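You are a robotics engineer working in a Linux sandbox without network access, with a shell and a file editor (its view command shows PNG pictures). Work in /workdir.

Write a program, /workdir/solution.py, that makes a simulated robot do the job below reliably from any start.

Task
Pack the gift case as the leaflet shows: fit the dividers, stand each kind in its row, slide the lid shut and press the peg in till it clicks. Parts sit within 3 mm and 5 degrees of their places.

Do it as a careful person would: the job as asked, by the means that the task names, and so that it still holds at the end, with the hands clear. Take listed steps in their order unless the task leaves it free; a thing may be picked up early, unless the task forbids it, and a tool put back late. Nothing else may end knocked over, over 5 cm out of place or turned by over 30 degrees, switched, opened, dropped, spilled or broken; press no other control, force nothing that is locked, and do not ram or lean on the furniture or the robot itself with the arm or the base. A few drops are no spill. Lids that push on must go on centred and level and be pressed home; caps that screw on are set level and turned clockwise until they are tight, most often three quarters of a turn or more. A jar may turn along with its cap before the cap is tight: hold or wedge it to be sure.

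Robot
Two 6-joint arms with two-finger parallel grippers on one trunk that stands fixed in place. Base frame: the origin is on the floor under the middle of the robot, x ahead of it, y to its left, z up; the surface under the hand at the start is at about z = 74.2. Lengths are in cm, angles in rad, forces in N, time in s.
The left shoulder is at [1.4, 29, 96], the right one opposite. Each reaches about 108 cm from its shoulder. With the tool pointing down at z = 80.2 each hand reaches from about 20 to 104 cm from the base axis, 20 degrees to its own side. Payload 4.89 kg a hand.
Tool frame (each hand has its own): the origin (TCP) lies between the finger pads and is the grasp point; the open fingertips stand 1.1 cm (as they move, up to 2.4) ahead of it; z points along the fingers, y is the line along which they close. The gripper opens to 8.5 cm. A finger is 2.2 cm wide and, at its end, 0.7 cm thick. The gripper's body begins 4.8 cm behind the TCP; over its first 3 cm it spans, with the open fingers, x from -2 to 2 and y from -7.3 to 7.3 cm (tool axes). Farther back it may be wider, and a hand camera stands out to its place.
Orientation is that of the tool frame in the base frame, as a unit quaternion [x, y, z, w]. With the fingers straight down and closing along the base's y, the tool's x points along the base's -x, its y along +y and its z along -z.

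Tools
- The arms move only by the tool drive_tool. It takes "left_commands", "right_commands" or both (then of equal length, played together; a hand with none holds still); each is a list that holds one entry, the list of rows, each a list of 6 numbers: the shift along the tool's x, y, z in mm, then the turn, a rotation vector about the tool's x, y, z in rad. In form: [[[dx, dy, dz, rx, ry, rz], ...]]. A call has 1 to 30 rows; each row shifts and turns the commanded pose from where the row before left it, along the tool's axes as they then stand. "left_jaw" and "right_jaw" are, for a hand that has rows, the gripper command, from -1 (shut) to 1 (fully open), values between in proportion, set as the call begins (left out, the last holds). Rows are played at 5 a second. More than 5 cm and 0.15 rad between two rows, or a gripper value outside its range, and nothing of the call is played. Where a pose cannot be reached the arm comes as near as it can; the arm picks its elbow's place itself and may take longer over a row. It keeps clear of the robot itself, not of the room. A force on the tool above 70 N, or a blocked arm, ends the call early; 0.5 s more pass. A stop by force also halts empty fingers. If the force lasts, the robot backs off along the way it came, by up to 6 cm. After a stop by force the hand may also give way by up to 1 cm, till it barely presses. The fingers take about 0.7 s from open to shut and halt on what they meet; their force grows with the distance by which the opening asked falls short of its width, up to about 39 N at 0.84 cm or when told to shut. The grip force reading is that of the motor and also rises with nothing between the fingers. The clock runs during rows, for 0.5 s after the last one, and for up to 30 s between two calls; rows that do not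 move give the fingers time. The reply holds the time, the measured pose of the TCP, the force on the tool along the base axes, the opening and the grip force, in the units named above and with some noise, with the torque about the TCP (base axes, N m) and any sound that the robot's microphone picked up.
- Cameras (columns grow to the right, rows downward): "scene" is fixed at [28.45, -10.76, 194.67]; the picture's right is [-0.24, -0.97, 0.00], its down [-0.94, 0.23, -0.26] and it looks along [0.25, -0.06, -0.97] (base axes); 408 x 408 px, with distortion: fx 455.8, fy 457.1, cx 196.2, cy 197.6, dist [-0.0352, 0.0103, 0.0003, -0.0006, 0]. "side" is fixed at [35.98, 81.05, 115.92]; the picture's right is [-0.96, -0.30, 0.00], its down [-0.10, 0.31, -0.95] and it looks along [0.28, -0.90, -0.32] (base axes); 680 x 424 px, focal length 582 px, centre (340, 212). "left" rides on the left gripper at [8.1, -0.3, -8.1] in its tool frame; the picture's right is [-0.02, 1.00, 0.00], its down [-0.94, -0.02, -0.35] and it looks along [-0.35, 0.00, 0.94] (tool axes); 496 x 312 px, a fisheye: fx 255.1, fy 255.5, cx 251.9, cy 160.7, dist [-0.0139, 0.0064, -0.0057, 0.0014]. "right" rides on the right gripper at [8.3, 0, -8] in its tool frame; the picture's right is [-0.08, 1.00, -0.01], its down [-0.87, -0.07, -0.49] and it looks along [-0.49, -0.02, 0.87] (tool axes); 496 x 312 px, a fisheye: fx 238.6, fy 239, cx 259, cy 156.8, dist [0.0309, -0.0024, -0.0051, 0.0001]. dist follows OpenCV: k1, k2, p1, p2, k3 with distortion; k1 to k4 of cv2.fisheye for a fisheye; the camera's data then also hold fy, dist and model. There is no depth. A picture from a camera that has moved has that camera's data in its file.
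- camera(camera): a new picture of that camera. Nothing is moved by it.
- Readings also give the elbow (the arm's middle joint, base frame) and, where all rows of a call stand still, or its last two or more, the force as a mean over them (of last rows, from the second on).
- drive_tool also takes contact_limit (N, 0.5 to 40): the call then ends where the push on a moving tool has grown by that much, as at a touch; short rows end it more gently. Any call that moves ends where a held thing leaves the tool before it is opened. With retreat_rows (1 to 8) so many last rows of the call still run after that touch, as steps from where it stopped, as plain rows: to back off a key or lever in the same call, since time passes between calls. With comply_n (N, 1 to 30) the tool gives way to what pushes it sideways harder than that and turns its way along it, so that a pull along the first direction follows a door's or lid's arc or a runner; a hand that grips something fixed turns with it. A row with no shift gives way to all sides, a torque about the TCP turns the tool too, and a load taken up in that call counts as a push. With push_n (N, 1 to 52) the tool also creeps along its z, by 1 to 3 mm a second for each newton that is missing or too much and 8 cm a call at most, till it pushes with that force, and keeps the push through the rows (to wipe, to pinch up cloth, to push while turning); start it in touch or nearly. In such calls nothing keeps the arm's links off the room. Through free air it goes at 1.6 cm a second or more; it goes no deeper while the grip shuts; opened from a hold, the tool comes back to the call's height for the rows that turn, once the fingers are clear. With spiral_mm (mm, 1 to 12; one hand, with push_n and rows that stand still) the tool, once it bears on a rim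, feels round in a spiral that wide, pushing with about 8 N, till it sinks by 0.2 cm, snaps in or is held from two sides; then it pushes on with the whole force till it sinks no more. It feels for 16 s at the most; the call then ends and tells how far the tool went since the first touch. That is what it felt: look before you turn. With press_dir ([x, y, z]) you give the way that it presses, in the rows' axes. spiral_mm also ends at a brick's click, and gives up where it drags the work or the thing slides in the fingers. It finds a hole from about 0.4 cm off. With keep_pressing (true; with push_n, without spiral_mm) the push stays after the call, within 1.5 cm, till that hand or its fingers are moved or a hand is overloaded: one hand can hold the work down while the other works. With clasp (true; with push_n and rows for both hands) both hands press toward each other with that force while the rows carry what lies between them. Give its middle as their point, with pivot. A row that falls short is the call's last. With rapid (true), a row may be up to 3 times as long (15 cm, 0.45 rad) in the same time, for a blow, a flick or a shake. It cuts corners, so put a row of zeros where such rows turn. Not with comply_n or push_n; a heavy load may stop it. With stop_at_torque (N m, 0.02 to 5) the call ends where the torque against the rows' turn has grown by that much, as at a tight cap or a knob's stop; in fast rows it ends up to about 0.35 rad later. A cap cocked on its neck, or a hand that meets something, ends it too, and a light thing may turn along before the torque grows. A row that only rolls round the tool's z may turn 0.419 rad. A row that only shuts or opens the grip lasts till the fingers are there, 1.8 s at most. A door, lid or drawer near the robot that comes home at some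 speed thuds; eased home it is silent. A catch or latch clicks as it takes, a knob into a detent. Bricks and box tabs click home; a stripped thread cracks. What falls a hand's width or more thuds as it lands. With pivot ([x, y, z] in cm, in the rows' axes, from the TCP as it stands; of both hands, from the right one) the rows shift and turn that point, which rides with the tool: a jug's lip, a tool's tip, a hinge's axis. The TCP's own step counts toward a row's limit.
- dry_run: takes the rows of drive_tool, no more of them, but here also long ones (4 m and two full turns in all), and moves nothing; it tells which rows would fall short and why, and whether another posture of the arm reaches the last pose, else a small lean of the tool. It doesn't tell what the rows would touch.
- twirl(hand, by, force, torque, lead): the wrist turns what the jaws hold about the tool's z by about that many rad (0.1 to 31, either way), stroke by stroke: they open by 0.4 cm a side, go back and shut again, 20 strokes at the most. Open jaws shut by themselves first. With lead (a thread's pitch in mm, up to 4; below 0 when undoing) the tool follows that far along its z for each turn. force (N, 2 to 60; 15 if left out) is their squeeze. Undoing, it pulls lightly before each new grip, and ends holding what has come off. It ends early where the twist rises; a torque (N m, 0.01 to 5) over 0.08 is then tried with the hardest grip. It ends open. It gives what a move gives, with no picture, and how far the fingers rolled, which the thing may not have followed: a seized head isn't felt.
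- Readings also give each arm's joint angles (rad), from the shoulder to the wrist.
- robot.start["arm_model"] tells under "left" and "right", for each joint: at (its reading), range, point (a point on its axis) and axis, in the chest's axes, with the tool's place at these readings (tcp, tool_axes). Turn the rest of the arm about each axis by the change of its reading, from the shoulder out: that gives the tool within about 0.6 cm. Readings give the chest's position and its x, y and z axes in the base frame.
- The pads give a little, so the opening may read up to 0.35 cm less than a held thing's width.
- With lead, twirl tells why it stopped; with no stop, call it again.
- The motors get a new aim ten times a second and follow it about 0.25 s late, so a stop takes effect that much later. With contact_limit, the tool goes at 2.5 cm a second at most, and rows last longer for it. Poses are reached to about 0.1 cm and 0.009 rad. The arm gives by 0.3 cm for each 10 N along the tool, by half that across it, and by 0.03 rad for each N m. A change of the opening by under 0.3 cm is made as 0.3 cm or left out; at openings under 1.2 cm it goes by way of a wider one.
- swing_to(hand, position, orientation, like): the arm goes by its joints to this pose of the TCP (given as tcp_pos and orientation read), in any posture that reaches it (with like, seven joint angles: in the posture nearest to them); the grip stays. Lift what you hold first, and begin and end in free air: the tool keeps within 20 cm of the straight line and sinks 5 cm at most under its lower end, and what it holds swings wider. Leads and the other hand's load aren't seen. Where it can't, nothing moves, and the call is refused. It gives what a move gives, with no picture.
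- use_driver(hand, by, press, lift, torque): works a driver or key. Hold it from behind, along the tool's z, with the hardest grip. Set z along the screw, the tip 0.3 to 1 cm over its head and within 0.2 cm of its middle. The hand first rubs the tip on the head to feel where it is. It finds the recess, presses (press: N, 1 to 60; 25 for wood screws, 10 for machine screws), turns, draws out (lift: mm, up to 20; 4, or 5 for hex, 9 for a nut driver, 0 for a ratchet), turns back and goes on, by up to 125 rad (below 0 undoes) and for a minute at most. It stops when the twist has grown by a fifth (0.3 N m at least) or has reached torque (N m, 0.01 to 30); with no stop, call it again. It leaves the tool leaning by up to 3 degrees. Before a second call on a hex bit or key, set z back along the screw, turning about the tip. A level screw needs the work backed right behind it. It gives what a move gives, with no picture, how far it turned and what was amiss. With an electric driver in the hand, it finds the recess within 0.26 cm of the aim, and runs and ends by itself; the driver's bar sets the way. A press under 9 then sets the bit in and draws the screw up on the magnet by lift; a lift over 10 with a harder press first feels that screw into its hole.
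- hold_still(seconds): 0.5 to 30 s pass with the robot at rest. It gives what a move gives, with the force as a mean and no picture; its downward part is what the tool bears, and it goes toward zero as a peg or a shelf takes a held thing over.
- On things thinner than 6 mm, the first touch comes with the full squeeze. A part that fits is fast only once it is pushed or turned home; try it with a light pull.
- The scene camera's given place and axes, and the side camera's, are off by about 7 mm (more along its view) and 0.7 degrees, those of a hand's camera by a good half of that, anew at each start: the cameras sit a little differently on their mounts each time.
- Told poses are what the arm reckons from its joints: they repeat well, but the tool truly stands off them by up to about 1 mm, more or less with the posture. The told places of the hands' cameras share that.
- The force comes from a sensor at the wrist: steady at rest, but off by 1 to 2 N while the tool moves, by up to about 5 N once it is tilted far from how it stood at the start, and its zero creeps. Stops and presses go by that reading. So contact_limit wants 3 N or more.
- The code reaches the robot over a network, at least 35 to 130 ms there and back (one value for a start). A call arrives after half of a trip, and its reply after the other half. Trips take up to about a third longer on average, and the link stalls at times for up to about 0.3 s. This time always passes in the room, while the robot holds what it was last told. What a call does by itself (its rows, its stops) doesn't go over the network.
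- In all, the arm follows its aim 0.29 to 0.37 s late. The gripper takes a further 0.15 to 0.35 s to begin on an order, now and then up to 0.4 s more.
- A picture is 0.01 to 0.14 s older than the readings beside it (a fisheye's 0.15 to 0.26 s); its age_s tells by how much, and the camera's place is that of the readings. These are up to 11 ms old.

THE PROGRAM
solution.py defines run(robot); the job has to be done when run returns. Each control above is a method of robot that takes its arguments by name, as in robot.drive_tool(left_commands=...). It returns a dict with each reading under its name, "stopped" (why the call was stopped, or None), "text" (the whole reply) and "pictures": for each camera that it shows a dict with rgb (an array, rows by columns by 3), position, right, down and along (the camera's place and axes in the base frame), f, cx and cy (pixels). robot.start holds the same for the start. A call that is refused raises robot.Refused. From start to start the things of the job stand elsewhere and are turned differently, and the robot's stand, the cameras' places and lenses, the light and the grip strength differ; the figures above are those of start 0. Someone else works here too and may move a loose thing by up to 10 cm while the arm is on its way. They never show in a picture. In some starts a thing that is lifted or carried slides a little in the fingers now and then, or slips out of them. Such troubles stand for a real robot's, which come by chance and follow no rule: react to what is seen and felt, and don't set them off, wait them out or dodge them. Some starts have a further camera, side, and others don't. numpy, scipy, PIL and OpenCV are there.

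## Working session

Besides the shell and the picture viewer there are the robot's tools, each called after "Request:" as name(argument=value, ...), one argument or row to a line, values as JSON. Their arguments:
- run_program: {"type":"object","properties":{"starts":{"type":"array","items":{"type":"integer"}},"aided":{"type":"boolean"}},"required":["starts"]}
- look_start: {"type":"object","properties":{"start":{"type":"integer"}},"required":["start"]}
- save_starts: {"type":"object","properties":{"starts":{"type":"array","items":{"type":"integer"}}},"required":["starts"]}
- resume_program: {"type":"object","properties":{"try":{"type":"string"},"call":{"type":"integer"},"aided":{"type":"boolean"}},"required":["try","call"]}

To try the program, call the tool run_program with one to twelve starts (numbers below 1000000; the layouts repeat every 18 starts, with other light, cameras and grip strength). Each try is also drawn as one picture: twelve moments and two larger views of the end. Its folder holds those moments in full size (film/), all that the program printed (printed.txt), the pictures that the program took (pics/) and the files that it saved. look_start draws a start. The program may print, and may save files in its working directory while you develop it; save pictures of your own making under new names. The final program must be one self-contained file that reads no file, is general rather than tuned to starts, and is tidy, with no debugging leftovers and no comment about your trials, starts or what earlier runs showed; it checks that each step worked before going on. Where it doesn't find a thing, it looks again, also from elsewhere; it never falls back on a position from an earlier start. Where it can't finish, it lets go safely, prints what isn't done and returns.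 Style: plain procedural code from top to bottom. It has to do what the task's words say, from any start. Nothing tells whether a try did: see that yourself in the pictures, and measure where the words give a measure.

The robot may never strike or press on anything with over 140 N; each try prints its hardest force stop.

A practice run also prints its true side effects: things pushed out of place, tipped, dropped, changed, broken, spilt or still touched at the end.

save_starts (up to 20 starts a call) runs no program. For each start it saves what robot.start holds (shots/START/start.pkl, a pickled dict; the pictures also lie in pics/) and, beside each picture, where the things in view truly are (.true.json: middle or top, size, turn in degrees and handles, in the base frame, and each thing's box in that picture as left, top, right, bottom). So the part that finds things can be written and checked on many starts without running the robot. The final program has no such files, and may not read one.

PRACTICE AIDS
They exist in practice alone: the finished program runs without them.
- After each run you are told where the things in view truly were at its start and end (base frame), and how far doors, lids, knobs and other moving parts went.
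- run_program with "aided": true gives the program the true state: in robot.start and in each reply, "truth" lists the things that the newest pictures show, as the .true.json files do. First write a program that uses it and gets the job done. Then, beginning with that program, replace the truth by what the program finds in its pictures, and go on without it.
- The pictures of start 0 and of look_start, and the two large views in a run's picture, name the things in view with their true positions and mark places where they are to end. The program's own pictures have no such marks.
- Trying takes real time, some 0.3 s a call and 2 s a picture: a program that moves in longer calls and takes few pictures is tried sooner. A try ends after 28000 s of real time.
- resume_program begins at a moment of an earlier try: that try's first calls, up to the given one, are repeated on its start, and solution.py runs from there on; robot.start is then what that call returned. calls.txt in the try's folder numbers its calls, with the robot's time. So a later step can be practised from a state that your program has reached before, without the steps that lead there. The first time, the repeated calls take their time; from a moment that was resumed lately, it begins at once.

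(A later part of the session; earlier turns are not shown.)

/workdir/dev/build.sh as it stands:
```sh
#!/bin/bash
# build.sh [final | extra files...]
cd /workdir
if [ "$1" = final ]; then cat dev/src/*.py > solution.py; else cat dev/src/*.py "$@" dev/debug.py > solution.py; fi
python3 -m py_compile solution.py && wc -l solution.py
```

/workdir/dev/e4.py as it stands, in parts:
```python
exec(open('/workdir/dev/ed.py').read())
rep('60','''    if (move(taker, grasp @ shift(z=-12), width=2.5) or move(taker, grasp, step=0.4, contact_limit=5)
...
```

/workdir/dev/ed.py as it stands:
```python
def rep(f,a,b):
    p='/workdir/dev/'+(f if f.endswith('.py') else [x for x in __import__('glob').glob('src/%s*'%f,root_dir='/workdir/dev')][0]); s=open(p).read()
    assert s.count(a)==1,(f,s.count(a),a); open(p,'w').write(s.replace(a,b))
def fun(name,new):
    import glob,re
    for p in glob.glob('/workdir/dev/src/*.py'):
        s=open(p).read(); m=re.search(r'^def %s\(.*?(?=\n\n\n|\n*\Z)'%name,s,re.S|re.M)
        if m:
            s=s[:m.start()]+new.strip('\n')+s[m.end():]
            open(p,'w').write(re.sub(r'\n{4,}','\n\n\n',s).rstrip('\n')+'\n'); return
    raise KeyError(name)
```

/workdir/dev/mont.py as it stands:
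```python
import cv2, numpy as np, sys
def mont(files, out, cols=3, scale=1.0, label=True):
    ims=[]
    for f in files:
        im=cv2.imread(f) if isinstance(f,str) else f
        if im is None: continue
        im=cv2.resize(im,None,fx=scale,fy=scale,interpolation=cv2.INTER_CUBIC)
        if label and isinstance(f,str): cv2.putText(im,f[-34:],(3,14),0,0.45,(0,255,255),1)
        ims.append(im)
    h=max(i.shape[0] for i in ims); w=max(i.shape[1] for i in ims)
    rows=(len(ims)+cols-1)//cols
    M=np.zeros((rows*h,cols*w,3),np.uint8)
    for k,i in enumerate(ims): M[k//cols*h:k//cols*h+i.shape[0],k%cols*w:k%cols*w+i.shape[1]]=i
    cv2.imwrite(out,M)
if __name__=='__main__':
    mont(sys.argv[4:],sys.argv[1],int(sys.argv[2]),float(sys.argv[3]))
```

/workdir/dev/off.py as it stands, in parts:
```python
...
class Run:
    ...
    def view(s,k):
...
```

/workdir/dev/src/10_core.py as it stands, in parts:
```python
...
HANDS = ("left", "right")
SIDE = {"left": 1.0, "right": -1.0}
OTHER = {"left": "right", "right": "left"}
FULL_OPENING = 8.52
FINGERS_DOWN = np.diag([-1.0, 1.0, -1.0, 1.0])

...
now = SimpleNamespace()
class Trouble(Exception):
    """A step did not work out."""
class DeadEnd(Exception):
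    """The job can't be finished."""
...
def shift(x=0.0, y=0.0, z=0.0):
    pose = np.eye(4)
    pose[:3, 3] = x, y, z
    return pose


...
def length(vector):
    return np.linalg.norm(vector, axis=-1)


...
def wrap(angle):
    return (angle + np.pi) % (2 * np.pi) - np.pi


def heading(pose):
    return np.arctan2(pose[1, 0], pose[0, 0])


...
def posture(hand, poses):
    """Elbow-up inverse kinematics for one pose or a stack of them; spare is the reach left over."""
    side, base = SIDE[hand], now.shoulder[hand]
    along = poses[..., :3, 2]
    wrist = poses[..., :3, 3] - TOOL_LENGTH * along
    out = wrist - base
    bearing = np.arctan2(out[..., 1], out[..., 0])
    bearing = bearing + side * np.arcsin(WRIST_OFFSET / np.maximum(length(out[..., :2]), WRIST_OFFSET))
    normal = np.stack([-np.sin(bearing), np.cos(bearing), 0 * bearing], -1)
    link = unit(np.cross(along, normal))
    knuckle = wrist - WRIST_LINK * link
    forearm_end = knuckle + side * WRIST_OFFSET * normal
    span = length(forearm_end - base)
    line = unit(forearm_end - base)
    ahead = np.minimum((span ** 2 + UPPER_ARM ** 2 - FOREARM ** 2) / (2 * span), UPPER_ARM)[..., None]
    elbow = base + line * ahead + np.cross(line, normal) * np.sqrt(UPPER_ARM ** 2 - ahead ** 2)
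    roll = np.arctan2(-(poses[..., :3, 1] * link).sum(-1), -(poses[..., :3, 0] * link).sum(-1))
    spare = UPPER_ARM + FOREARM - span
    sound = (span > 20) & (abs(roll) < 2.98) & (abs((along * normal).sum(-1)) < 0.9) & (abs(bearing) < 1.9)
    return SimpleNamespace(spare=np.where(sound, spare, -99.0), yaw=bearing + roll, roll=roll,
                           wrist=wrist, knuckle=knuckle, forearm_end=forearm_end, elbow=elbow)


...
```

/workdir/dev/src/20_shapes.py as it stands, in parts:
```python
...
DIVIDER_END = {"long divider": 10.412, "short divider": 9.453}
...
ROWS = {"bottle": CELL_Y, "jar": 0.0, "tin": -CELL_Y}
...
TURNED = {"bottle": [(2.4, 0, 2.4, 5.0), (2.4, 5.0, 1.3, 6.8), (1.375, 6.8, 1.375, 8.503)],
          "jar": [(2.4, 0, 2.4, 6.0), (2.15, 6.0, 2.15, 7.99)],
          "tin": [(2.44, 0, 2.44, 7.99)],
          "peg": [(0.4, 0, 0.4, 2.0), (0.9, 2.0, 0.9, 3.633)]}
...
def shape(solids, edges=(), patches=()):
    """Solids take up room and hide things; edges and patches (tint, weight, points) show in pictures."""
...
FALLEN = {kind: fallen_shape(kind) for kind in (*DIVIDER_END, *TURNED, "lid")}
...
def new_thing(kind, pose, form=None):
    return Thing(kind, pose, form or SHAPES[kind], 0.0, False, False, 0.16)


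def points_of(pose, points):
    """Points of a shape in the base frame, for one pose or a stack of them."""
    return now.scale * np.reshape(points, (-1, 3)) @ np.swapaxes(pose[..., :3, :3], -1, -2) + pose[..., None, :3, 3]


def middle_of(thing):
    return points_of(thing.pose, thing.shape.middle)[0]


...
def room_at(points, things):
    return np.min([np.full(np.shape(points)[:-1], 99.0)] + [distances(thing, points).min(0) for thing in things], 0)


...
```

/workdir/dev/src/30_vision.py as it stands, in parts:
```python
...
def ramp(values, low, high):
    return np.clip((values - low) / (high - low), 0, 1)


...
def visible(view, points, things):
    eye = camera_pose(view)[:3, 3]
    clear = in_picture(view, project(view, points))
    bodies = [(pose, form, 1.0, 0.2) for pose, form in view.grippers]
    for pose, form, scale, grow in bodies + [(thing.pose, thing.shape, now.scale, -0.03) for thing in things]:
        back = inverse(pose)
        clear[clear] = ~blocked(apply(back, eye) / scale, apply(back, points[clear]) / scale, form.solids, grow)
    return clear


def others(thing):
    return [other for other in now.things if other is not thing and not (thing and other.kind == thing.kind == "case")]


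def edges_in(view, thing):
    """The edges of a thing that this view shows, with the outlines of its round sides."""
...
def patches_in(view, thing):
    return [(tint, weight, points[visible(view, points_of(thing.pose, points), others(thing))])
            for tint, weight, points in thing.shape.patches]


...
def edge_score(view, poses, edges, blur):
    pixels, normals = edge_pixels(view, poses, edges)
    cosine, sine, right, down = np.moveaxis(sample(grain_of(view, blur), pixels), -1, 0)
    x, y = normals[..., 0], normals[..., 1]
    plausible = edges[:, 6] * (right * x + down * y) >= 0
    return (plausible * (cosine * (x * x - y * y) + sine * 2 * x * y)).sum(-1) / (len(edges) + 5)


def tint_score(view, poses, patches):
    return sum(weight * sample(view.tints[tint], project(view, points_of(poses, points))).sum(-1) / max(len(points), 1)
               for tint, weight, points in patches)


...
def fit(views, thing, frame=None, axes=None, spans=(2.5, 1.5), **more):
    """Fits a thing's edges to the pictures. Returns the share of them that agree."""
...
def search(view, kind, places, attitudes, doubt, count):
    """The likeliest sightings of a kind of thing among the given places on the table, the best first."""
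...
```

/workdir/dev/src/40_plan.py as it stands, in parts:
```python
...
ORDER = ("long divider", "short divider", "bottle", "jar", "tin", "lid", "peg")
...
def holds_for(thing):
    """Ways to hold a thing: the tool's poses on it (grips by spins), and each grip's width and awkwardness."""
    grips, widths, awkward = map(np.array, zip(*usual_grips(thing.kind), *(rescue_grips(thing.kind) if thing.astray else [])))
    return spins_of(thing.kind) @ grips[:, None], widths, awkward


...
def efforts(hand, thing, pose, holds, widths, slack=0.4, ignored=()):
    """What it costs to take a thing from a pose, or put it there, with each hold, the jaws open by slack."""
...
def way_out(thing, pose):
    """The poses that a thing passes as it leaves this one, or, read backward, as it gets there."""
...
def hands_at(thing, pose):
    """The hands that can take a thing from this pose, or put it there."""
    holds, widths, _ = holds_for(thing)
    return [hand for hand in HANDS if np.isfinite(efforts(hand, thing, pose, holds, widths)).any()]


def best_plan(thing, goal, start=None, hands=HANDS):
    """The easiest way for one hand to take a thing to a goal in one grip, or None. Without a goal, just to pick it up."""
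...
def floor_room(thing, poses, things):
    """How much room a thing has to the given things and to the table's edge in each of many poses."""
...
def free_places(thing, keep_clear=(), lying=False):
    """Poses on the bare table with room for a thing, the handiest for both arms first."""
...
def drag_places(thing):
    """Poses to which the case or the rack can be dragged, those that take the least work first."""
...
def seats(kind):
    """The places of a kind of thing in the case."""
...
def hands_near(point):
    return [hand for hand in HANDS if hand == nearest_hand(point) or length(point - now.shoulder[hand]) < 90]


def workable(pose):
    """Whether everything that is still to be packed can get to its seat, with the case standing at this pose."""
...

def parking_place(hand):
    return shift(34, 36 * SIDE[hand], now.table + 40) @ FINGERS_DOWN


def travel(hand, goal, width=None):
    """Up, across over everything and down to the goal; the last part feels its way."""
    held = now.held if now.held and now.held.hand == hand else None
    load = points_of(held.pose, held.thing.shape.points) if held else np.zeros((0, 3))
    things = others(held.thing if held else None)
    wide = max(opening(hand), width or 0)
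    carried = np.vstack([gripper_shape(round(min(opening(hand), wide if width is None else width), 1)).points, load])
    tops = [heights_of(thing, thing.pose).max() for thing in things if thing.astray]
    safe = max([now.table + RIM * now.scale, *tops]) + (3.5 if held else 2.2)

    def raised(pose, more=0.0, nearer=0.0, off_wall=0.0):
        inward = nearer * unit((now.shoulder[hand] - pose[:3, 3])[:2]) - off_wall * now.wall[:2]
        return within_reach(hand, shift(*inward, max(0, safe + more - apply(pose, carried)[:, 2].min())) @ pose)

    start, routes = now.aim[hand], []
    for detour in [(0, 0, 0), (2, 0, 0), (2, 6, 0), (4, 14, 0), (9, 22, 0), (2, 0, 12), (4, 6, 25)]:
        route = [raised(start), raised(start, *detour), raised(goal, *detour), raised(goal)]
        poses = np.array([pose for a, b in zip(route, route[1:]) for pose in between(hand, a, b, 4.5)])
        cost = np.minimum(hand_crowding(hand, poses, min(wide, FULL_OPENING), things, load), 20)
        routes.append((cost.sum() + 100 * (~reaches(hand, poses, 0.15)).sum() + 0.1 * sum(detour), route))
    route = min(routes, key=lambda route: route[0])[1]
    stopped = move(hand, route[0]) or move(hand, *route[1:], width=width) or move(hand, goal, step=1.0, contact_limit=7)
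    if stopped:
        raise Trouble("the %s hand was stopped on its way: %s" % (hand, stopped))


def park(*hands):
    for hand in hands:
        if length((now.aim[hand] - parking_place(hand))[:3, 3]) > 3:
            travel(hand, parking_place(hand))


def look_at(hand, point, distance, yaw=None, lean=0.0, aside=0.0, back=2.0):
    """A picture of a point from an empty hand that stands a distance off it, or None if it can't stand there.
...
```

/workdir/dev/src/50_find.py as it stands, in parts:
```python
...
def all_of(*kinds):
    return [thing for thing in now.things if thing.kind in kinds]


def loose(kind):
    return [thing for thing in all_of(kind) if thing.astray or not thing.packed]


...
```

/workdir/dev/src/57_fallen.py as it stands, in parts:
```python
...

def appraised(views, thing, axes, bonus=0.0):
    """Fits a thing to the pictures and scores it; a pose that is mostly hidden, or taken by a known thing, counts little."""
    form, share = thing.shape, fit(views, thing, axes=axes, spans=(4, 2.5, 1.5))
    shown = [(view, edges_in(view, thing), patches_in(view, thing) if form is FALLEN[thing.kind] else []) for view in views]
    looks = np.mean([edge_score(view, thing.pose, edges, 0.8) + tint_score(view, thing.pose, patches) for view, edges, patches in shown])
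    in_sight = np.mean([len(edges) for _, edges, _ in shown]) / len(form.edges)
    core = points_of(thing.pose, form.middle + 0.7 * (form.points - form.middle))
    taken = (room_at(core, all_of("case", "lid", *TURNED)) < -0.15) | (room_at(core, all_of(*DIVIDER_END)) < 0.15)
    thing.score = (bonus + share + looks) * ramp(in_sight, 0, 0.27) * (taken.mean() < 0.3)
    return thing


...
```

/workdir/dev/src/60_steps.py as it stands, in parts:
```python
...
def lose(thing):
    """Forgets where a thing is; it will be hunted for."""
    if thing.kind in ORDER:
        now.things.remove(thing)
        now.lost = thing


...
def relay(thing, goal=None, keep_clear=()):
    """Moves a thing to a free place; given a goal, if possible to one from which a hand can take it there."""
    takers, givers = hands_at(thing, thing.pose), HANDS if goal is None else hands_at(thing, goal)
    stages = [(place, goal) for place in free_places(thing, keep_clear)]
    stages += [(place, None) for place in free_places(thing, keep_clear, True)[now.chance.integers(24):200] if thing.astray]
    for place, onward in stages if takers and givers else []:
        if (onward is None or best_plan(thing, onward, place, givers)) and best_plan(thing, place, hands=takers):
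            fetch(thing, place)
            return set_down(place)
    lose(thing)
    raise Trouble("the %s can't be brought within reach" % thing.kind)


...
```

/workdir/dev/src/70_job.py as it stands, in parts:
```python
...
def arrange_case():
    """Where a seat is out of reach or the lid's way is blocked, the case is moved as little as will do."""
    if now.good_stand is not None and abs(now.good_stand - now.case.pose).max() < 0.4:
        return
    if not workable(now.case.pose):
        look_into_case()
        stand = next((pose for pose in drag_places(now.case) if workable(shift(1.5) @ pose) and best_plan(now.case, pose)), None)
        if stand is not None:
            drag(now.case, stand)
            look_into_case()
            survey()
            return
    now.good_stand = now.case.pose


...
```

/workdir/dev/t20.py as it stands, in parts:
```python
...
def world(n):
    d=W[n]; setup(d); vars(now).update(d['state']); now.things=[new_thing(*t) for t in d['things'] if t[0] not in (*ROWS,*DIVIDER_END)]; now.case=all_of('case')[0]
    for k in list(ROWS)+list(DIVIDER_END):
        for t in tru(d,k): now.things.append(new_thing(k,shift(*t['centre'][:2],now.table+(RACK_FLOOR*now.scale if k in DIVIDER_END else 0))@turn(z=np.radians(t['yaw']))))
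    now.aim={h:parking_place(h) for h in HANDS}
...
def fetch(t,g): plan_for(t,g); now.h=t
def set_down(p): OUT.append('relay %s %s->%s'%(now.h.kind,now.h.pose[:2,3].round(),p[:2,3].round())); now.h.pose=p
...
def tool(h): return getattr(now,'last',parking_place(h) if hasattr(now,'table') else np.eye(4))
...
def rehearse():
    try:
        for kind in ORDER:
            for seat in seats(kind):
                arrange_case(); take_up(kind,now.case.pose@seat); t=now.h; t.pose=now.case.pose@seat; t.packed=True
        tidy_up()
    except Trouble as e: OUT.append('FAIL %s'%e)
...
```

```bash
cd /workdir; cp -r dev/src dev/src_bak7; cat > /tmp/e.py <<'E'
exec(open('/workdir/dev/ed.py').read())
rep('10','''    sound = (span > 20) & (abs(roll) < 2.98) & (abs((along * normal).sum(-1)) < 0.9) & (abs(bearing) < 1.9)
''','''    sound = (span > 20) & (abs(roll) < 2.98) & (abs((along * normal).sum(-1)) < 0.9) & (abs(bearing) < 1.9)
    sound &= np.minimum(*(length(joint[..., :2] - PARKING[OTHER[hand]]) for joint in (wrist, forearm_end))) > 24
''')
rep('10','''FULL_OPENING = 8.52
''','''PARKING = {"left": (34, 36), "right": (34, -36)}
FULL_OPENING = 8.52
''')
rep('40','''def parking_place(hand):
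    return shift(34, 36 * SIDE[hand], now.table + 40) @ FINGERS_DOWN


''','')
fun('park','''
def park(*hands):
    for hand in hands:
        place = shift(*PARKING[hand], now.table + 40) @ FINGERS_DOWN
        if length((now.aim[hand] - place)[:3, 3]) > 3:
            travel(hand, place)
''')
rep('40','''    if stopped:
        raise Trouble("the %s hand was stopped on its way: %s" % (hand, stopped))''','''    if stopped or length((tool(hand) - goal)[:3, 3]) > 2:
        raise Trouble("the %s hand was held up on its way" % hand)''')
rep('30','''    bodies = [(pose, form, 1.0, 0.2) for pose, form in view.grippers]
    for pose, form, scale, grow in bodies + [(thing.pose, thing.shape, now.scale, -0.03) for thing in things]:
''','''    bodies = [(pose, form, 1.0, 0.2) for pose, form in view.grippers]
    bodies += [(thing.pose, thing.shape, now.scale, -0.03) for thing in things if thing.kind != "clutter"]
    for pose, form, scale, grow in bodies:
''')
fun('appraised','''
def can_rest(thing):
    """Whether a thing is borne by something, and neither sunk into the table nor into a known thing."""
    points, middle = points_of(thing.pose, thing.shape.points), middle_of(thing)
    core, over_table = middle + 0.7 * (points - middle), points[:, 2].min() - now.table
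    taken = (room_at(core, all_of("case", "lid", *TURNED)) < -0.15) | (room_at(core, all_of(*DIVIDER_END)) < 0.15)
    return taken.mean() < 0.3 and over_table > -0.8 and min(over_table, room_at(points, now.things).min()) < 1.5


def appraised(views, thing, axes, bonus=0.0):
    """Fits a thing to the pictures and scores it; a pose that is mostly hidden counts little."""
    form, share = thing.shape, fit(views, thing, axes=axes, spans=(4, 2.5, 1.5))
    shown = [(view, edges_in(view, thing), patches_in(view, thing) if form is FALLEN[thing.kind] else []) for view in views]
    looks = np.mean([edge_score(view, thing.pose, edges, 0.8) + tint_score(view, thing.pose, patches) for view, edges, patches in shown])
    in_sight = np.mean([len(edges) for _, edges, _ in shown]) / len(form.edges)
    thing.score = (bonus + share + looks) * ramp(in_sight, 0, 0.27) * can_rest(thing)
    return thing
''')
open('/workdir/dev/cap.py','w').write('''
# ---- practice only: keeps a try short
_examine0, _C = examine, dict(n=0)
def examine(*a):
    _C['n'] += 1
    if _C['n'] > 24 or now.reply['time'] > 3000: raise DeadEnd('cap')
    return _examine0(*a)
''')
E
python3 /tmp/e.py; grep -n parking_place -r dev/src dev/t20.py; cat dev/t20.py; dev/build.sh dev/cap.py
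```

```text
dev/t20.py:7:    now.aim={h:parking_place(h) for h in HANDS}
dev/t20.py:13:def tool(h): return getattr(now,'last',parking_place(h) if hasattr(now,'table') else np.eye(4))
# offline rehearsal of the job logic with the motions stubbed out; N or N+1000*k (randomised)
exec(open('/workdir/dev/off.py').read()); W=pickle.load(open('dev/worlds.pkl','rb'))
def world(n):
    d=W[n]; setup(d); vars(now).update(d['state']); now.things=[new_thing(*t) for t in d['things'] if t[0] not in (*ROWS,*DIVIDER_END)]; now.case=all_of('case')[0]
    for k in list(ROWS)+list(DIVIDER_END):
        for t in tru(d,k): now.things.append(new_thing(k,shift(*t['centre'][:2],now.table+(RACK_FLOOR*now.scale if k in DIVIDER_END else 0))@turn(z=np.radians(t['yaw']))))
    now.aim={h:parking_place(h) for h in HANDS}
survey=look_into_case=find_dividers=rise=park=travel=close_on=set_opening=lambda *a,**k:None
def fetch(t,g): plan_for(t,g); now.h=t
def set_down(p): OUT.append('relay %s %s->%s'%(now.h.kind,now.h.pose[:2,3].round(),p[:2,3].round())); now.h.pose=p
_drag=drag
def move(h,*g,**k): now.last=g[-1]
def tool(h): return getattr(now,'last',parking_place(h) if hasattr(now,'table') else np.eye(4))
def drag(t,p): OUT.append('drag %s %s %.0f'%(t.kind,(p-t.pose)[:2,3],np.degrees(wrap(heading(p)-heading(t.pose))))); _drag(t,p)
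def hunt(k,p): raise Trouble('no '+k)
def rehearse():
    try:
        for kind in ORDER:
            for seat in seats(kind):
                arrange_case(); take_up(kind,now.case.pose@seat); t=now.h; t.pose=now.case.pose@seat; t.packed=True
        tidy_up()
    except Trouble as e: OUT.append('FAIL %s'%e)
if __name__=='__main__':
  for l in map(int,sys.argv[1:]):
    world(l%1000); OUT=[]; t0=time.time()
    if l>=1000:
        rg=np.random.default_rng(l)
        for t in all_of('peg'): m=shift(*middle_of(t)); t.pose=m@turn(z=rg.uniform(0,6.3))@inverse(m)@t.pose
    rehearse(); print(l%1000%18,l,'; '.join(OUT),'%.0fs'%(time.time()-t0),flush=True)
2089 solution.py
```

```bash
cd /workdir; grep -n "PARKING\|def can_rest\|held up" dev/src/*.py; sed -i 's/^def world(n):/def parking_place(h): return shift(*PARKING[h],now.table+40)@FINGERS_DOWN\ndef world(n):/' dev/t20.py; grep -c "def parking_place" dev/t20.py; (python3 dev/t20.py 2 5 8 9 11 12 13 15 18 > /tmp/o1 2>&1 &) ; python3 dev/t20.py 19 21 22 24 25 28 32 232 > /tmp/o2 2>&1; sleep 20; cat /tmp/o1 /tmp/o2
```

```text
dev/src/10_core.py:19:PARKING = {"left": (34, 36), "right": (34, -36)}
dev/src/10_core.py:115:    sound &= np.minimum(*(length(joint[..., :2] - PARKING[OTHER[hand]]) for joint in (wrist, forearm_end))) > 24
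dev/src/40_plan.py:297:        raise Trouble("the %s hand was held up on its way" % hand)
dev/src/40_plan.py:302:        place = shift(*PARKING[hand], now.table + 40) @ FINGERS_DOWN
dev/src/57_fallen.py:53:def can_rest(thing):
dev/src/60_steps.py:112:    """Finds out how the held thing sits in the fingers: it is held up for the other hand to look at."""
1
2 2 relay peg [ 61. -32.]->[ 54. -22.] 72s
5 5 relay tin [103.   6.]->[70.  5.] 66s
8 8 relay peg [ 52. -31.]->[ 49. -26.] 61s
9 9 drag case [-2.5  0. ] -69; FAIL the lid can't be brought within reach 64s
11 11 relay peg [ 67. -20.]->[ 58. -18.] 76s
12 12 relay lid [ 96. -22.]->[ 92. -20.] 46s
13 13 drag case [-2.5  0. ] 23; relay jar [ 67. -26.]->[68. 10.]; drag rack [-2.5 10. ] 0; drag rack [  2.5 -10. ] 0 58s
1 19  69s
3 21 relay peg [ 76. -34.]->[ 59. -18.] 73s
4 22  62s
6 24  70s
7 25  65s
10 28 relay peg [ 42. -47.]->[ 64. -13.] 28s
14 32 relay peg [ 68. -30.]->[ 58. -18.] 68s
16 232  58s
```

```bash
cd /workdir; sleep 60; tail -2 /tmp/o1; cat > /tmp/a.py <<'E'
import sys; sys.argv=['x']
exec(open('/workdir/dev/t20.py').read())
world(9); OUT=[]
for t in now.things: print(t.kind,t.pose[:2,3],np.degrees(heading(t.pose)).round())
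arrange_case(); print(OUT); print(now.case.pose[:2,3],np.degrees(heading(now.case.pose)))
lid=all_of('lid')[0]; goal=now.case.pose@seats('lid')[0]
print(hands_at(lid,lid.pose),hands_at(lid,goal), hands_near(middle_of(lid)))
print(len(free_places(lid)))
E
python3 /tmp/a.py
```

```text
13 13 drag case [-2.5  0. ] 23; relay jar [ 67. -26.]->[68. 10.]; drag rack [-2.5 10. ] 0; drag rack [  2.5 -10. ] 0 58s
15 15 drag case [-7.5  2.5] -57; relay bottle [ 63. -12.]->[68.  8.]; relay jar [76.  4.]->[75. 12.]; drag rack [-5. 10.] 0; relay bottle [91. 28.]->[70. 25.]; relay peg [ 59. -36.]->[ 60. -18.]; drag rack [  5. -10.] 0 81s
case [89.16  7.46] 15.0
lid [104.76 -25.99] -30.0
leaflet [110.15  17.02] -0.0
rack [93.98 37.18] 75.0
block [ 77.82 -28.31] -90.0
peg [ 86.66 -23.86] -146.0
clutter [122.53  43.66] 0.0
clutter [132.25 -46.  ] 0.0
bottle [ 71.2 -33.5] 22.0
bottle [ 81.2 -13. ] -121.0
bottle [ 73.7 -18. ] -101.0
jar [73.7 -9.5] -52.0
jar [76.6 39.4] -1.0
jar [67.2 27.1] -173.0
tin [63.1 38.8] -115.0
tin [68.7  2. ] -121.0
tin [73.6 54. ] 153.0
long divider [88.8 38.1] 75.0
long divider [92.1 37.2] 75.0
short divider [95.3 36.4] 75.0
short divider [98.5 35.5] 75.0
['drag case [-2.5  0. ] -69']
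[86.66  7.46] -53.352678044530194
['right'] ['right'] ['right']
120
```

```bash
cd /workdir; cat > /tmp/a.py <<'E'
import sys; sys.argv=['x']
exec(open('/workdir/dev/t20.py').read())
world(9); OUT=[]
arrange_case()
now.things=[t for t in now.things if t.kind not in (*ROWS,*DIVIDER_END)]
lid=all_of('lid')[0]; goal=now.case.pose@seats('lid')[0]
holds,widths,awk=holds_for(lid)
print(now.scale)
print(efforts('right',lid,lid.pose,holds,widths).ravel()); print(efforts('right',lid,goal,holds,widths).ravel()); print(efforts('left',lid,goal,holds,widths).ravel())
F=free_places(lid); print(len(F))
n=0
for p in F:
    a=best_plan(lid,p,hands=['right'])
    if a:
        b=best_plan(lid,goal,p); n+=1
        if n<40 or b: print(p[:2,3],np.degrees(heading(p)).round(),bool(b))
    if n>200: break
print(n)
E
python3 /tmp/a.py | head -70
```

```text
0.9718788194438877
[0.46 0.91  inf  inf  inf  inf  inf  inf  inf  inf  inf  inf  inf  inf  inf  inf  inf  inf 1.48 1.18  inf  inf  inf  inf  inf  inf]
[ inf  inf  inf  inf  inf  inf  inf 0.6  0.43  inf  inf  inf  inf  inf  inf  inf  inf  inf  inf  inf  inf  inf  inf  inf 2.58 2.59]
[inf inf inf inf inf inf inf inf inf inf inf inf inf inf inf inf inf inf inf inf inf inf inf inf inf inf]
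210
[72.5 32.5] 90.0 False
[ 97.5 -15. ] 30.0 False
[ 75. -45.] -90.0 False
[ 97.5 -37.5] -30.0 False
[ 97.5 -37.5] -60.0 False
[ 97.5 -35. ] -30.0 False
[ 92.5 -40. ] -60.0 False
[ 77.5 -45. ] -90.0 False
[ 97.5 -35. ] -60.0 False
[ 90. -40.] -60.0 False
[ 97.5 -32.5] 30.0 False
[ 95. -40.] -30.0 False
[ 97.5 -32.5] -30.0 False
[ 95.  -37.5] -60.0 False
[ 95. -40.] -60.0 False
[ 95.  -42.5] -90.0 False
[ 92.5 -42.5] -90.0 False
[ 92.5 -37.5] -60.0 False
[ 95.  -37.5] -30.0 False
[ 92.5 -40. ] -90.0 False
[ 97.5 -40. ] -30.0 False
[ 95. -40.] -90.0 False
[ 97.5 -40. ] -60.0 False
[ 97.5 -37.5] 0.0 False
[ 92.5 -40. ] -30.0 False
25
```

```bash
cd /workdir; ls -d dev/src_bak*; head -12 dev/off.py; grep -n "def workable" -A22 dev/src_bak6/40_plan.py; grep -n "def relay" -A16 dev/src_bak6/60_steps.py; grep -n "def free_places" -A12 dev/src_bak6/40_plan.py; grep -n '"lid"' -A5 dev/src_bak6/40_plan.py | head -12
```

```text
dev/src_bak4
dev/src_bak5
dev/src_bak6
dev/src_bak7
# offline harness: exec the sources, serve stored pictures
import os; os.environ["OMP_NUM_THREADS"]=os.environ["OPENBLAS_NUM_THREADS"]="1"
import sys,glob,time; sys.path.insert(0,'/workdir/dev')
for f in sorted(glob.glob('/workdir/dev/src/*.py')): exec(compile(open(f).read(),f,'exec'))
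from data import load; from mont import mont
np.set_printoptions(precision=2,suppress=True,linewidth=170)
class Fake:
    def hold_still(s,seconds): return s.P['last']
    def camera(s,camera): return {'pictures':{camera:s.P}}
def setup(d):
    r=Fake(); r.start=d['start']; begin(r)
def V(P):
221:def workable(pose):
222-    """Whether everything that is still to be packed can get to its seat, with the case standing at this pose."""
223-    case, things, tall = now.case, now.things, all_of("leaflet") + all_of("clutter")
224-    # Dividers and lid are hard to pass from one hand to the other.
225-    sources = {"lid": all_of("lid"), **dict.fromkeys(DIVIDER_END, all_of("rack"))}
226-    parts = [new_thing(kind, pose @ seat) for kind in ORDER for seat in seats(kind)]
227-    now.case, lid = new_thing("case", pose), parts[-2]
228-    possible = room_at(points_of(way_out(lid, lid.pose), lid.shape.points), tall).min() > 1
229-    for index in sorted(range(sum(thing.packed for thing in things), len(parts)), key=lambda k: (parts[k].kind in ROWS, -k)):
230-        part, now.things = parts[index], [now.case, *tall, *parts[:index]]
231-        possible = possible and any(all(hand in hands_near(middle_of(source)) for source in sources.get(part.kind, []))
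232-                                    for hand in hands_at(part, part.pose))
233-    now.case, now.things = case, things
234-    return possible
235-
236-
237-# ---------------------------------------------------------------- getting about
238-
239-def parking_place(hand):
240-    return shift(34, 36 * SIDE[hand], now.table + 40) @ FINGERS_DOWN
241-
242-
243-def travel(hand, goal, width=None):
115:def relay(thing, goal=None, keep_clear=()):
116-    """Moves a thing to a free place; given a goal, to one from which a hand can take it there."""
117-    takers, givers = hands_at(thing, thing.pose), HANDS if goal is None else hands_at(thing, goal)
118-    for place in free_places(thing, keep_clear)[:1500 if takers and givers else 0]:
119-        if (goal is None or best_plan(thing, goal, place, givers)) and best_plan(thing, place, hands=takers):
120-            fetch(thing, place)
121-            return set_down(place)
122-    raise Trouble("the %s can't be brought within reach" % thing.kind)
123-
124-
125-def drag(thing, pose):
126-    """Slides the case or the rack over the table, after taking loose goods out of its way."""
127-    track = [new_thing(thing.kind, stage) for stage in way_out(thing, pose)]
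128-    for other in others(thing):
129-        if other.kind in TURNED and not other.packed and floor_room(other, other.pose, track[:-1]) < 0.8:
130-            relay(other, keep_clear=track)
131-    plan = plan_for(thing, pose)
176:def free_places(thing, keep_clear=()):
177-    """Poses on the bare table with room for a thing, the handiest for both arms first."""
178-    yaws = [0] if thing.kind in ROWS else np.arange(0, 6.2, np.pi / 6)
179-    poses = nudged(shift(z=now.table) @ resting_pose(thing.kind), np.eye(4), ON_TABLE,
180-                   grid(np.arange(35, 100, 2.5), np.arange(-70, 70, 2.5), yaws))
181-    room = floor_room(thing, poses, others(thing) + list(keep_clear))
182-    reach = np.max([length(poses[:, :2, 3] - now.shoulder[hand][:2]) for hand in HANDS], 0)
183-    cost = np.maximum(reach, 80) + 0.15 * length(poses[:, :3, 3] - thing.pose[:3, 3]) - 3 * np.minimum(room, 5)
184-    return poses[room > 1.5][np.argsort(cost[room > 1.5])]
185-
186-
187-def drag_places(thing):
188-    """Poses to which the case or the rack can be dragged, those that take the least work first."""
4:ORDER = ("long divider", "short divider", "bottle", "jar", "tin", "lid", "peg")
5-APPROACH = 3.3
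6-LID_TRAVEL = 23.6
7-
8-
9-def crowding(points, margins, things, least=0.1):
--
52:    elif kind == "lid":
53-        for yaw in (0, np.pi):
54-            add(spot(z=HANDLE_TOP) @ turn(z=yaw), 2.0, 1.8, (0, 0.25, 0.5, 0.75))
55-            if 2 * HANDLE_X * now.scale < FULL_OPENING - 0.4:
56-                add(spot(z=HANDLE_TOP) @ turn(z=yaw + np.pi / 2), 2 * HANDLE_X, 1.7, (0.3, 0.55, 0.8), awkward=2.0)
```

```bash
cd /workdir; cat > /tmp/e.py <<'E'
exec(open('/workdir/dev/ed.py').read())
rep('60','''    stages += [(place, None) for place in free_places(thing, keep_clear, True)[now.chance.integers(24):200] if thing.astray]
    for place, onward in stages if takers and givers else []:
''','''    # Failing that, a place near a shoulder allows the most grips for the next try.
    nearby = free_places(thing, keep_clear, thing.astray)
    reach = np.min([length(nearby[:, :3, 3] - now.shoulder[hand]) for hand in HANDS], 0)
    stages += [(place, None) for place in nearby[np.argsort(np.maximum(reach, 70) + now.chance.uniform(0, 4, len(reach)))]]
    for place, onward in stages if takers and givers else []:
''')
E
python3 /tmp/e.py; cat > /tmp/a.py <<'E'
import sys; sys.argv=['x']
exec(open('/workdir/dev/t20.py').read())
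_p=posture; import copy
world(9); OUT=[]
src=open('/workdir/dev/src/10_core.py').read(); import re
exec(re.search(r'^def posture.*?(?=\n\n\n)',src,re.S|re.M).group(0).replace('> 24','> 0'))
rehearse(); print('noparking',OUT)
E
(python3 /tmp/a.py > /tmp/o1 2>&1 &); python3 dev/t20.py 9; sleep 5; cat /tmp/o1
```

```text
9 9 drag case [-2.5  0. ] -69; relay lid [105. -26.]->[72. 32.]; relay lid [72. 32.]->[72. 48.]; relay lid [72. 48.]->[72. 42.]; relay lid [72. 42.]->[72. 35.]; relay lid [72. 35.]->[72. 45.]; FAIL no hand can take a lid to its place 85s
noparking ['drag case [-2.5  0. ] -69', 'relay lid [105. -26.]->[72. 32.]', 'relay lid [72. 32.]->[72. 32.]']
```

```bash
cd /workdir; cat > /tmp/a.py <<'E'
import sys; sys.argv=['x']
exec(open('/workdir/dev/t20.py').read())
world(9); OUT=[]
arrange_case()
now.things=[t for t in now.things if t.kind not in (*ROWS,*DIVIDER_END)]
lid=all_of('lid')[0]; goal=now.case.pose@seats('lid')[0]
holds,widths,awk=holds_for(lid)
F=free_places(lid)
import collections; D=collections.defaultdict(list)
for p in F:
    e=efforts('right',lid,p,holds,widths).ravel(); D[tuple(p[:2,3])].append('%d:%s'%(np.degrees(heading(p)).round(),','.join(map(str,np.nonzero(np.isfinite(e))[0]))))
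for k in sorted(D): print(k,D[k])
print(now.table_edges[:, :].shape, now.wall)
E
python3 /tmp/a.py | cut -c1-170| awk 'NR%2==1' | head -40; python3 dev/mont.py v/a.png 1 2 shots/9/pics/*scene.png
```

```text
(np.float64(72.5), np.float64(32.5)) ['90:1,18', '-90:5,14']
(np.float64(72.5), np.float64(37.5)) ['90:', '-90:']
(np.float64(72.5), np.float64(42.5)) ['90:', '-90:']
(np.float64(72.5), np.float64(47.5)) ['90:', '-90:']
(np.float64(72.5), np.float64(52.5)) ['90:', '-90:', '0:', '180:']
(np.float64(75.0), np.float64(-45.0)) ['90:4,5,6,14,15', '-90:1,2,17,18,19']
(np.float64(75.0), np.float64(47.5)) ['-90:', '90:']
(np.float64(75.0), np.float64(52.5)) ['90:', '-90:', '180:', '0:']
(np.float64(75.0), np.float64(57.5)) ['0:', '180:']
(np.float64(77.5), np.float64(-42.5)) ['0:10,11,12,21,22', '180:8,9,23,24,25']
(np.float64(77.5), np.float64(52.5)) ['60:', '-120:', '150:', '-30:']
(np.float64(77.5), np.float64(57.5)) ['-90:', '90:', '180:', '0:']
(np.float64(80.0), np.float64(-42.5)) ['180:8,9,23,24,25', '0:10,11,12,21,22']
(np.float64(82.5), np.float64(-45.0)) ['180:8,9,23,24,25', '0:10,11,12,21,22']
(np.float64(85.0), np.float64(-45.0)) ['180:7,8,9,23,24,25', '0:10,11,12,20,21,22']
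(np.float64(85.0), np.float64(60.0)) ['0:', '180:']
(np.float64(87.5), np.float64(-42.5)) ['0:10,11,12,20,21,22', '180:7,8,9,23,24,25']
(np.float64(87.5), np.float64(60.0)) ['180:', '0:']
(np.float64(90.0), np.float64(-42.5)) ['0:10,11,12,20,21,22', '180:7,8,9,23,24,25']
(np.float64(90.0), np.float64(60.0)) ['0:', '180:']
(np.float64(92.5), np.float64(-42.5)) ['-90:0,1,2,17,18,19', '90:4,5,6,13,14,15', '0:10,11,12,20,21,22', '180:7,8,9,23,24,25']
(np.float64(92.5), np.float64(-37.5)) ['30:3,10,11,12,16,21,22', '-150:3,8,9,16,23,24,25', '-60:1,2,3,16,17,18,19', '120:3,4,5,6,14,15,16']
(np.float64(95.0), np.float64(-45.0)) ['0:10,11,12,20,21,22', '180:7,8,9,23,24,25']
(np.float64(95.0), np.float64(-40.0)) ['30:10,11,12,20,21,22', '-150:7,8,9,23,24,25', '-30:0,1,2,17,18,19', '150:4,5,6,13,14,15', '-60:0,1,2,17,18,19', '120:4,5,6,13,14,1
(np.float64(95.0), np.float64(-35.0)) ['-120:3,8,9,16,23,24,25', '60:3,10,11,12,16,21,22', '-150:3,4,8,9,15,16,23,24,25', '30:2,3,10,11,12,16,17,21,22']
(np.float64(97.5), np.float64(-45.0)) ['180:8,9,23,24', '0:10,11,21,22']
(np.float64(97.5), np.float64(-40.0)) ['0:', '180:', '90:', '-90:', '30:10,11,12,20,21,22', '-150:7,8,9,23,24,25', '-30:0,1,2,17,18,19', '150:4,5,6,13,14,15', '120:4,5,6,
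(np.float64(97.5), np.float64(-35.0)) ['-120:8,9,23,24,25', '60:10,11,12,21,22', '30:2,10,11,12,17,20,21,22', '-150:4,7,8,9,15,23,24,25', '-30:0,1,2,17,18,19', '150:4,5,6
(np.float64(97.5), np.float64(-30.0)) ['-120:4,8,9,15,23,24,25', '60:2,10,11,12,17,21,22']
(np.float64(97.5), np.float64(-15.0)) ['30:0,1,2,17,18,19', '-150:4,5,6,13,14,15']
(21, 3) [ 0.03 -1.   60.15]
```

View /workdir/v/a.png

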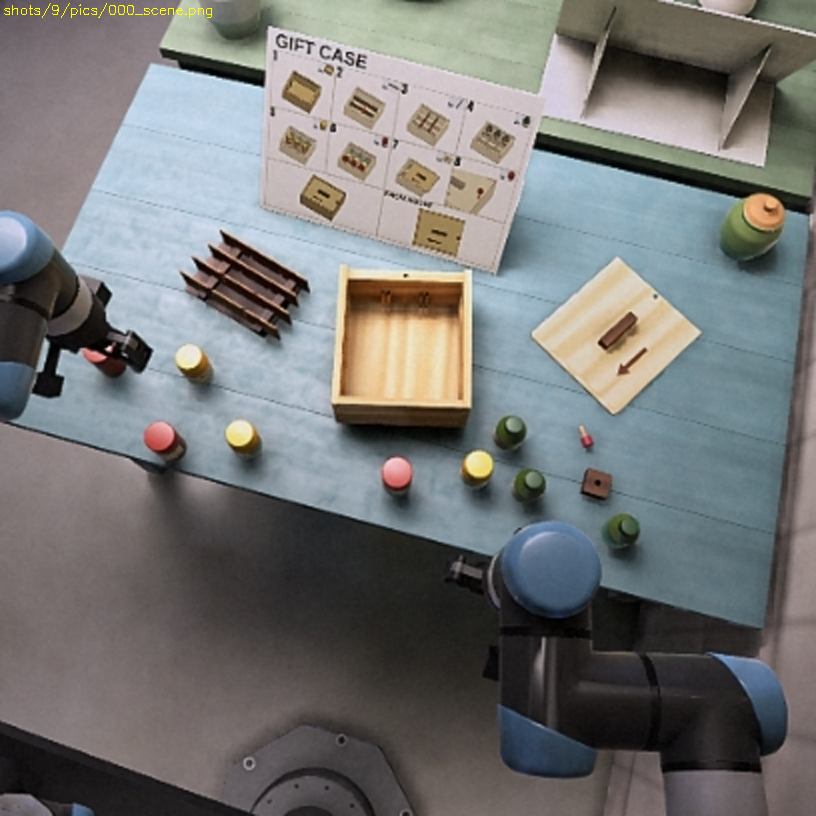

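```bash
cd /workdir; cat > /tmp/a.py <<'E'
import sys; L=int(sys.argv[1]); sys.argv=['x']
exec(open('/workdir/dev/t20.py').read())
world(L); OUT=[]
lid=all_of('lid')[0]; case=now.case; n=0; t0=time.time()
P=drag_places(case); print(len(P))
for k,pose in enumerate(P):
    p=shift(1.5)@pose
    things=now.things; now.case=new_thing('case',p); now.things=[now.case,lid,*all_of('leaflet','clutter')]
    pl=best_plan(lid,p@seats('lid')[0]); now.case,now.things=case,things
    if pl and workable(p) and best_plan(case,pose):
        track=[new_thing('case',s) for s in way_out(case,pose)]
        mv=[o.kind for o in others(case) if o.kind in TURNED and floor_room(o,o.pose,track[:-1])<0.8]
        print(k,(pose-case.pose)[:2,3],np.degrees(wrap(heading(pose)-heading(case.pose))).round(),pl.width,pl.cost,mv,time.time()-t0); n+=1
        if n>4: break
print(k,time.time()-t0)
E
(python3 /tmp/a.py 15 > /tmp/o1 2>&1 &); python3 /tmp/a.py 9; python3 /tmp/a.py 13; cat /tmp/o1
```

```text
1079
441 [-12.5  -2.5] -34.0 1.9437576388877753 3.285768970701973 ['tin'] 8.426557540893555
500 [-10.   0.] -69.0 1.9437576388877753 2.960937382349454 ['tin'] 13.880447626113892
556 [-15.   0.] 69.0 1.9437576388877753 3.0320026693982767 ['tin'] 19.236934661865234
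557 [-12.5   0. ] 80.0 1.9437576388877753 3.2765344091775557 ['tin'] 23.300222396850586
597 [-15.   0.] 80.0 1.9437576388877753 2.85402396368106 ['tin'] 28.37724018096924
597 28.377503156661987
488
22 [-2.5  0. ] 23.0 2.121099116622481 1.1079605958331282 ['jar'] 6.063221454620361
30 [-5.   2.5] 0.0 2.121099116622481 0.9820822633086193 ['bottle'] 10.893501996994019
31 [-2.5 -2.5] 23.0 2.121099116622481 1.1066831032398434 ['jar'] 14.814438819885254
35 [-5.   2.5] 11.0 2.121099116622481 1.0363577148213674 ['bottle'] 19.642510890960693
41 [-5.  0.] 23.0 2.121099116622481 1.092140434452932 ['jar'] 24.387149810791016
41 24.387413024902344
470
168 [-7.5  2.5] -57.0 2.0352027176786414 1.15062595727606 ['bottle', 'jar'] 7.740238666534424
188 [-10.   -2.5] -69.0 2.0352027176786414 1.010817739293985 ['bottle', 'bottle'] 12.702186584472656
203 [-10.   -2.5] -80.0 2.0352027176786414 0.9302072130170725 ['bottle', 'bottle'] 17.57580256462097
221 [-7.5  5. ] -46.0 2.0352027176786414 1.4966345803386638 ['bottle', 'jar', 'tin'] 22.412429094314575
233 [-10.    2.5] -46.0 2.0352027176786414 1.272758462287878 ['bottle', 'jar', 'tin'] 27.143872261047363
233 27.144184589385986
```

```bash
cd /workdir; cat > /tmp/e.py <<'E'
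exec(open('/workdir/dev/ed.py').read())
fun('relay','''
def relay(thing, goal=None, keep_clear=()):
    """Moves a thing to a free place; given a goal, if possible to one from which a hand can take it there."""
    takers, givers = hands_at(thing, thing.pose), HANDS if goal is None else hands_at(thing, goal)
    stages = [(place, goal) for place in free_places(thing, keep_clear)]
    stages += [(place, None) for place in now.chance.permutation(free_places(thing, keep_clear, thing.astray)[:300])]
    for place, onward in stages if takers and givers else []:
        if best_plan(thing, onward, place, givers) and best_plan(thing, place, hands=takers):
            fetch(thing, place)
            return set_down(place)
    lose(thing)
    raise Trouble("the %s can't be brought within reach" % thing.kind)
''')
fun('workable','''
def workable(pose, strict=False):
    """Whether all that is still to be packed can get to its seat with the case at this pose; if strict, the lid in one grip."""
    case, things, tall = now.case, now.things, all_of("leaflet", "clutter")
    # Dividers and lid are hard to pass from one hand to the other.
    sources = {"lid": loose("lid"), **dict.fromkeys(DIVIDER_END, all_of("rack"))}
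    parts = [new_thing(kind, pose @ seat) for kind in ORDER for seat in seats(kind)]
    now.case, lid = new_thing("case", pose), parts[-2]
    now.things = [now.case, *tall]
    possible = (room_at(points_of(way_out(lid, lid.pose), lid.shape.points), tall).min() > 1
                and all(best_plan(source, lid.pose) for source in sources["lid"] * strict))
    for index in sorted(range(sum(thing.packed and not thing.astray for thing in things), len(parts)), key=lambda k: (parts[k].kind in ROWS, -k)):
        part, now.things = parts[index], [now.case, *tall, *parts[:index]]
        possible = possible and any(all(hand in hands_near(middle_of(source)) for source in sources.get(part.kind, []))
                                    for hand in hands_at(part, part.pose))
    now.case, now.things = case, things
    return possible
''')
rep('70','''        stand = next((pose for pose in drag_places(now.case) if workable(shift(1.5) @ pose) and best_plan(now.case, pose)), None)
''','''        stand = next((pose for strict in (True, False) for pose in drag_places(now.case)
                      if workable(shift(1.5) @ pose, strict) and best_plan(now.case, pose)), None)
''')
E
python3 /tmp/e.py; (python3 dev/t20.py 13 12 5 > /tmp/o1 2>&1 &); python3 dev/t20.py 9 15; sleep 20; cat /tmp/o1; dev/build.sh dev/cap.py
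```

```text
9 9 drag case [-12.5  -2.5] -34; relay tin [69.  2.]->[68. -8.] 95s
15 15 drag case [-7.5  2.5] -57; relay bottle [ 63. -12.]->[68.  8.]; relay jar [76.  4.]->[75. 12.]; drag rack [-5. 10.] 0; relay bottle [91. 28.]->[70. 25.]; relay peg [ 59. -36.]->[ 60. -18.]; drag rack [  5. -10.] 0 84s
13 13 drag case [-2.5  0. ] 23; relay jar [ 67. -26.]->[68. 10.]; drag rack [-2.5 10. ] 0; drag rack [  2.5 -10. ] 0 59s
12 12 relay lid [ 96. -22.]->[ 92. -20.] 45s
5 5 relay tin [103.   6.]->[70.  5.] 65s
2092 solution.py
```

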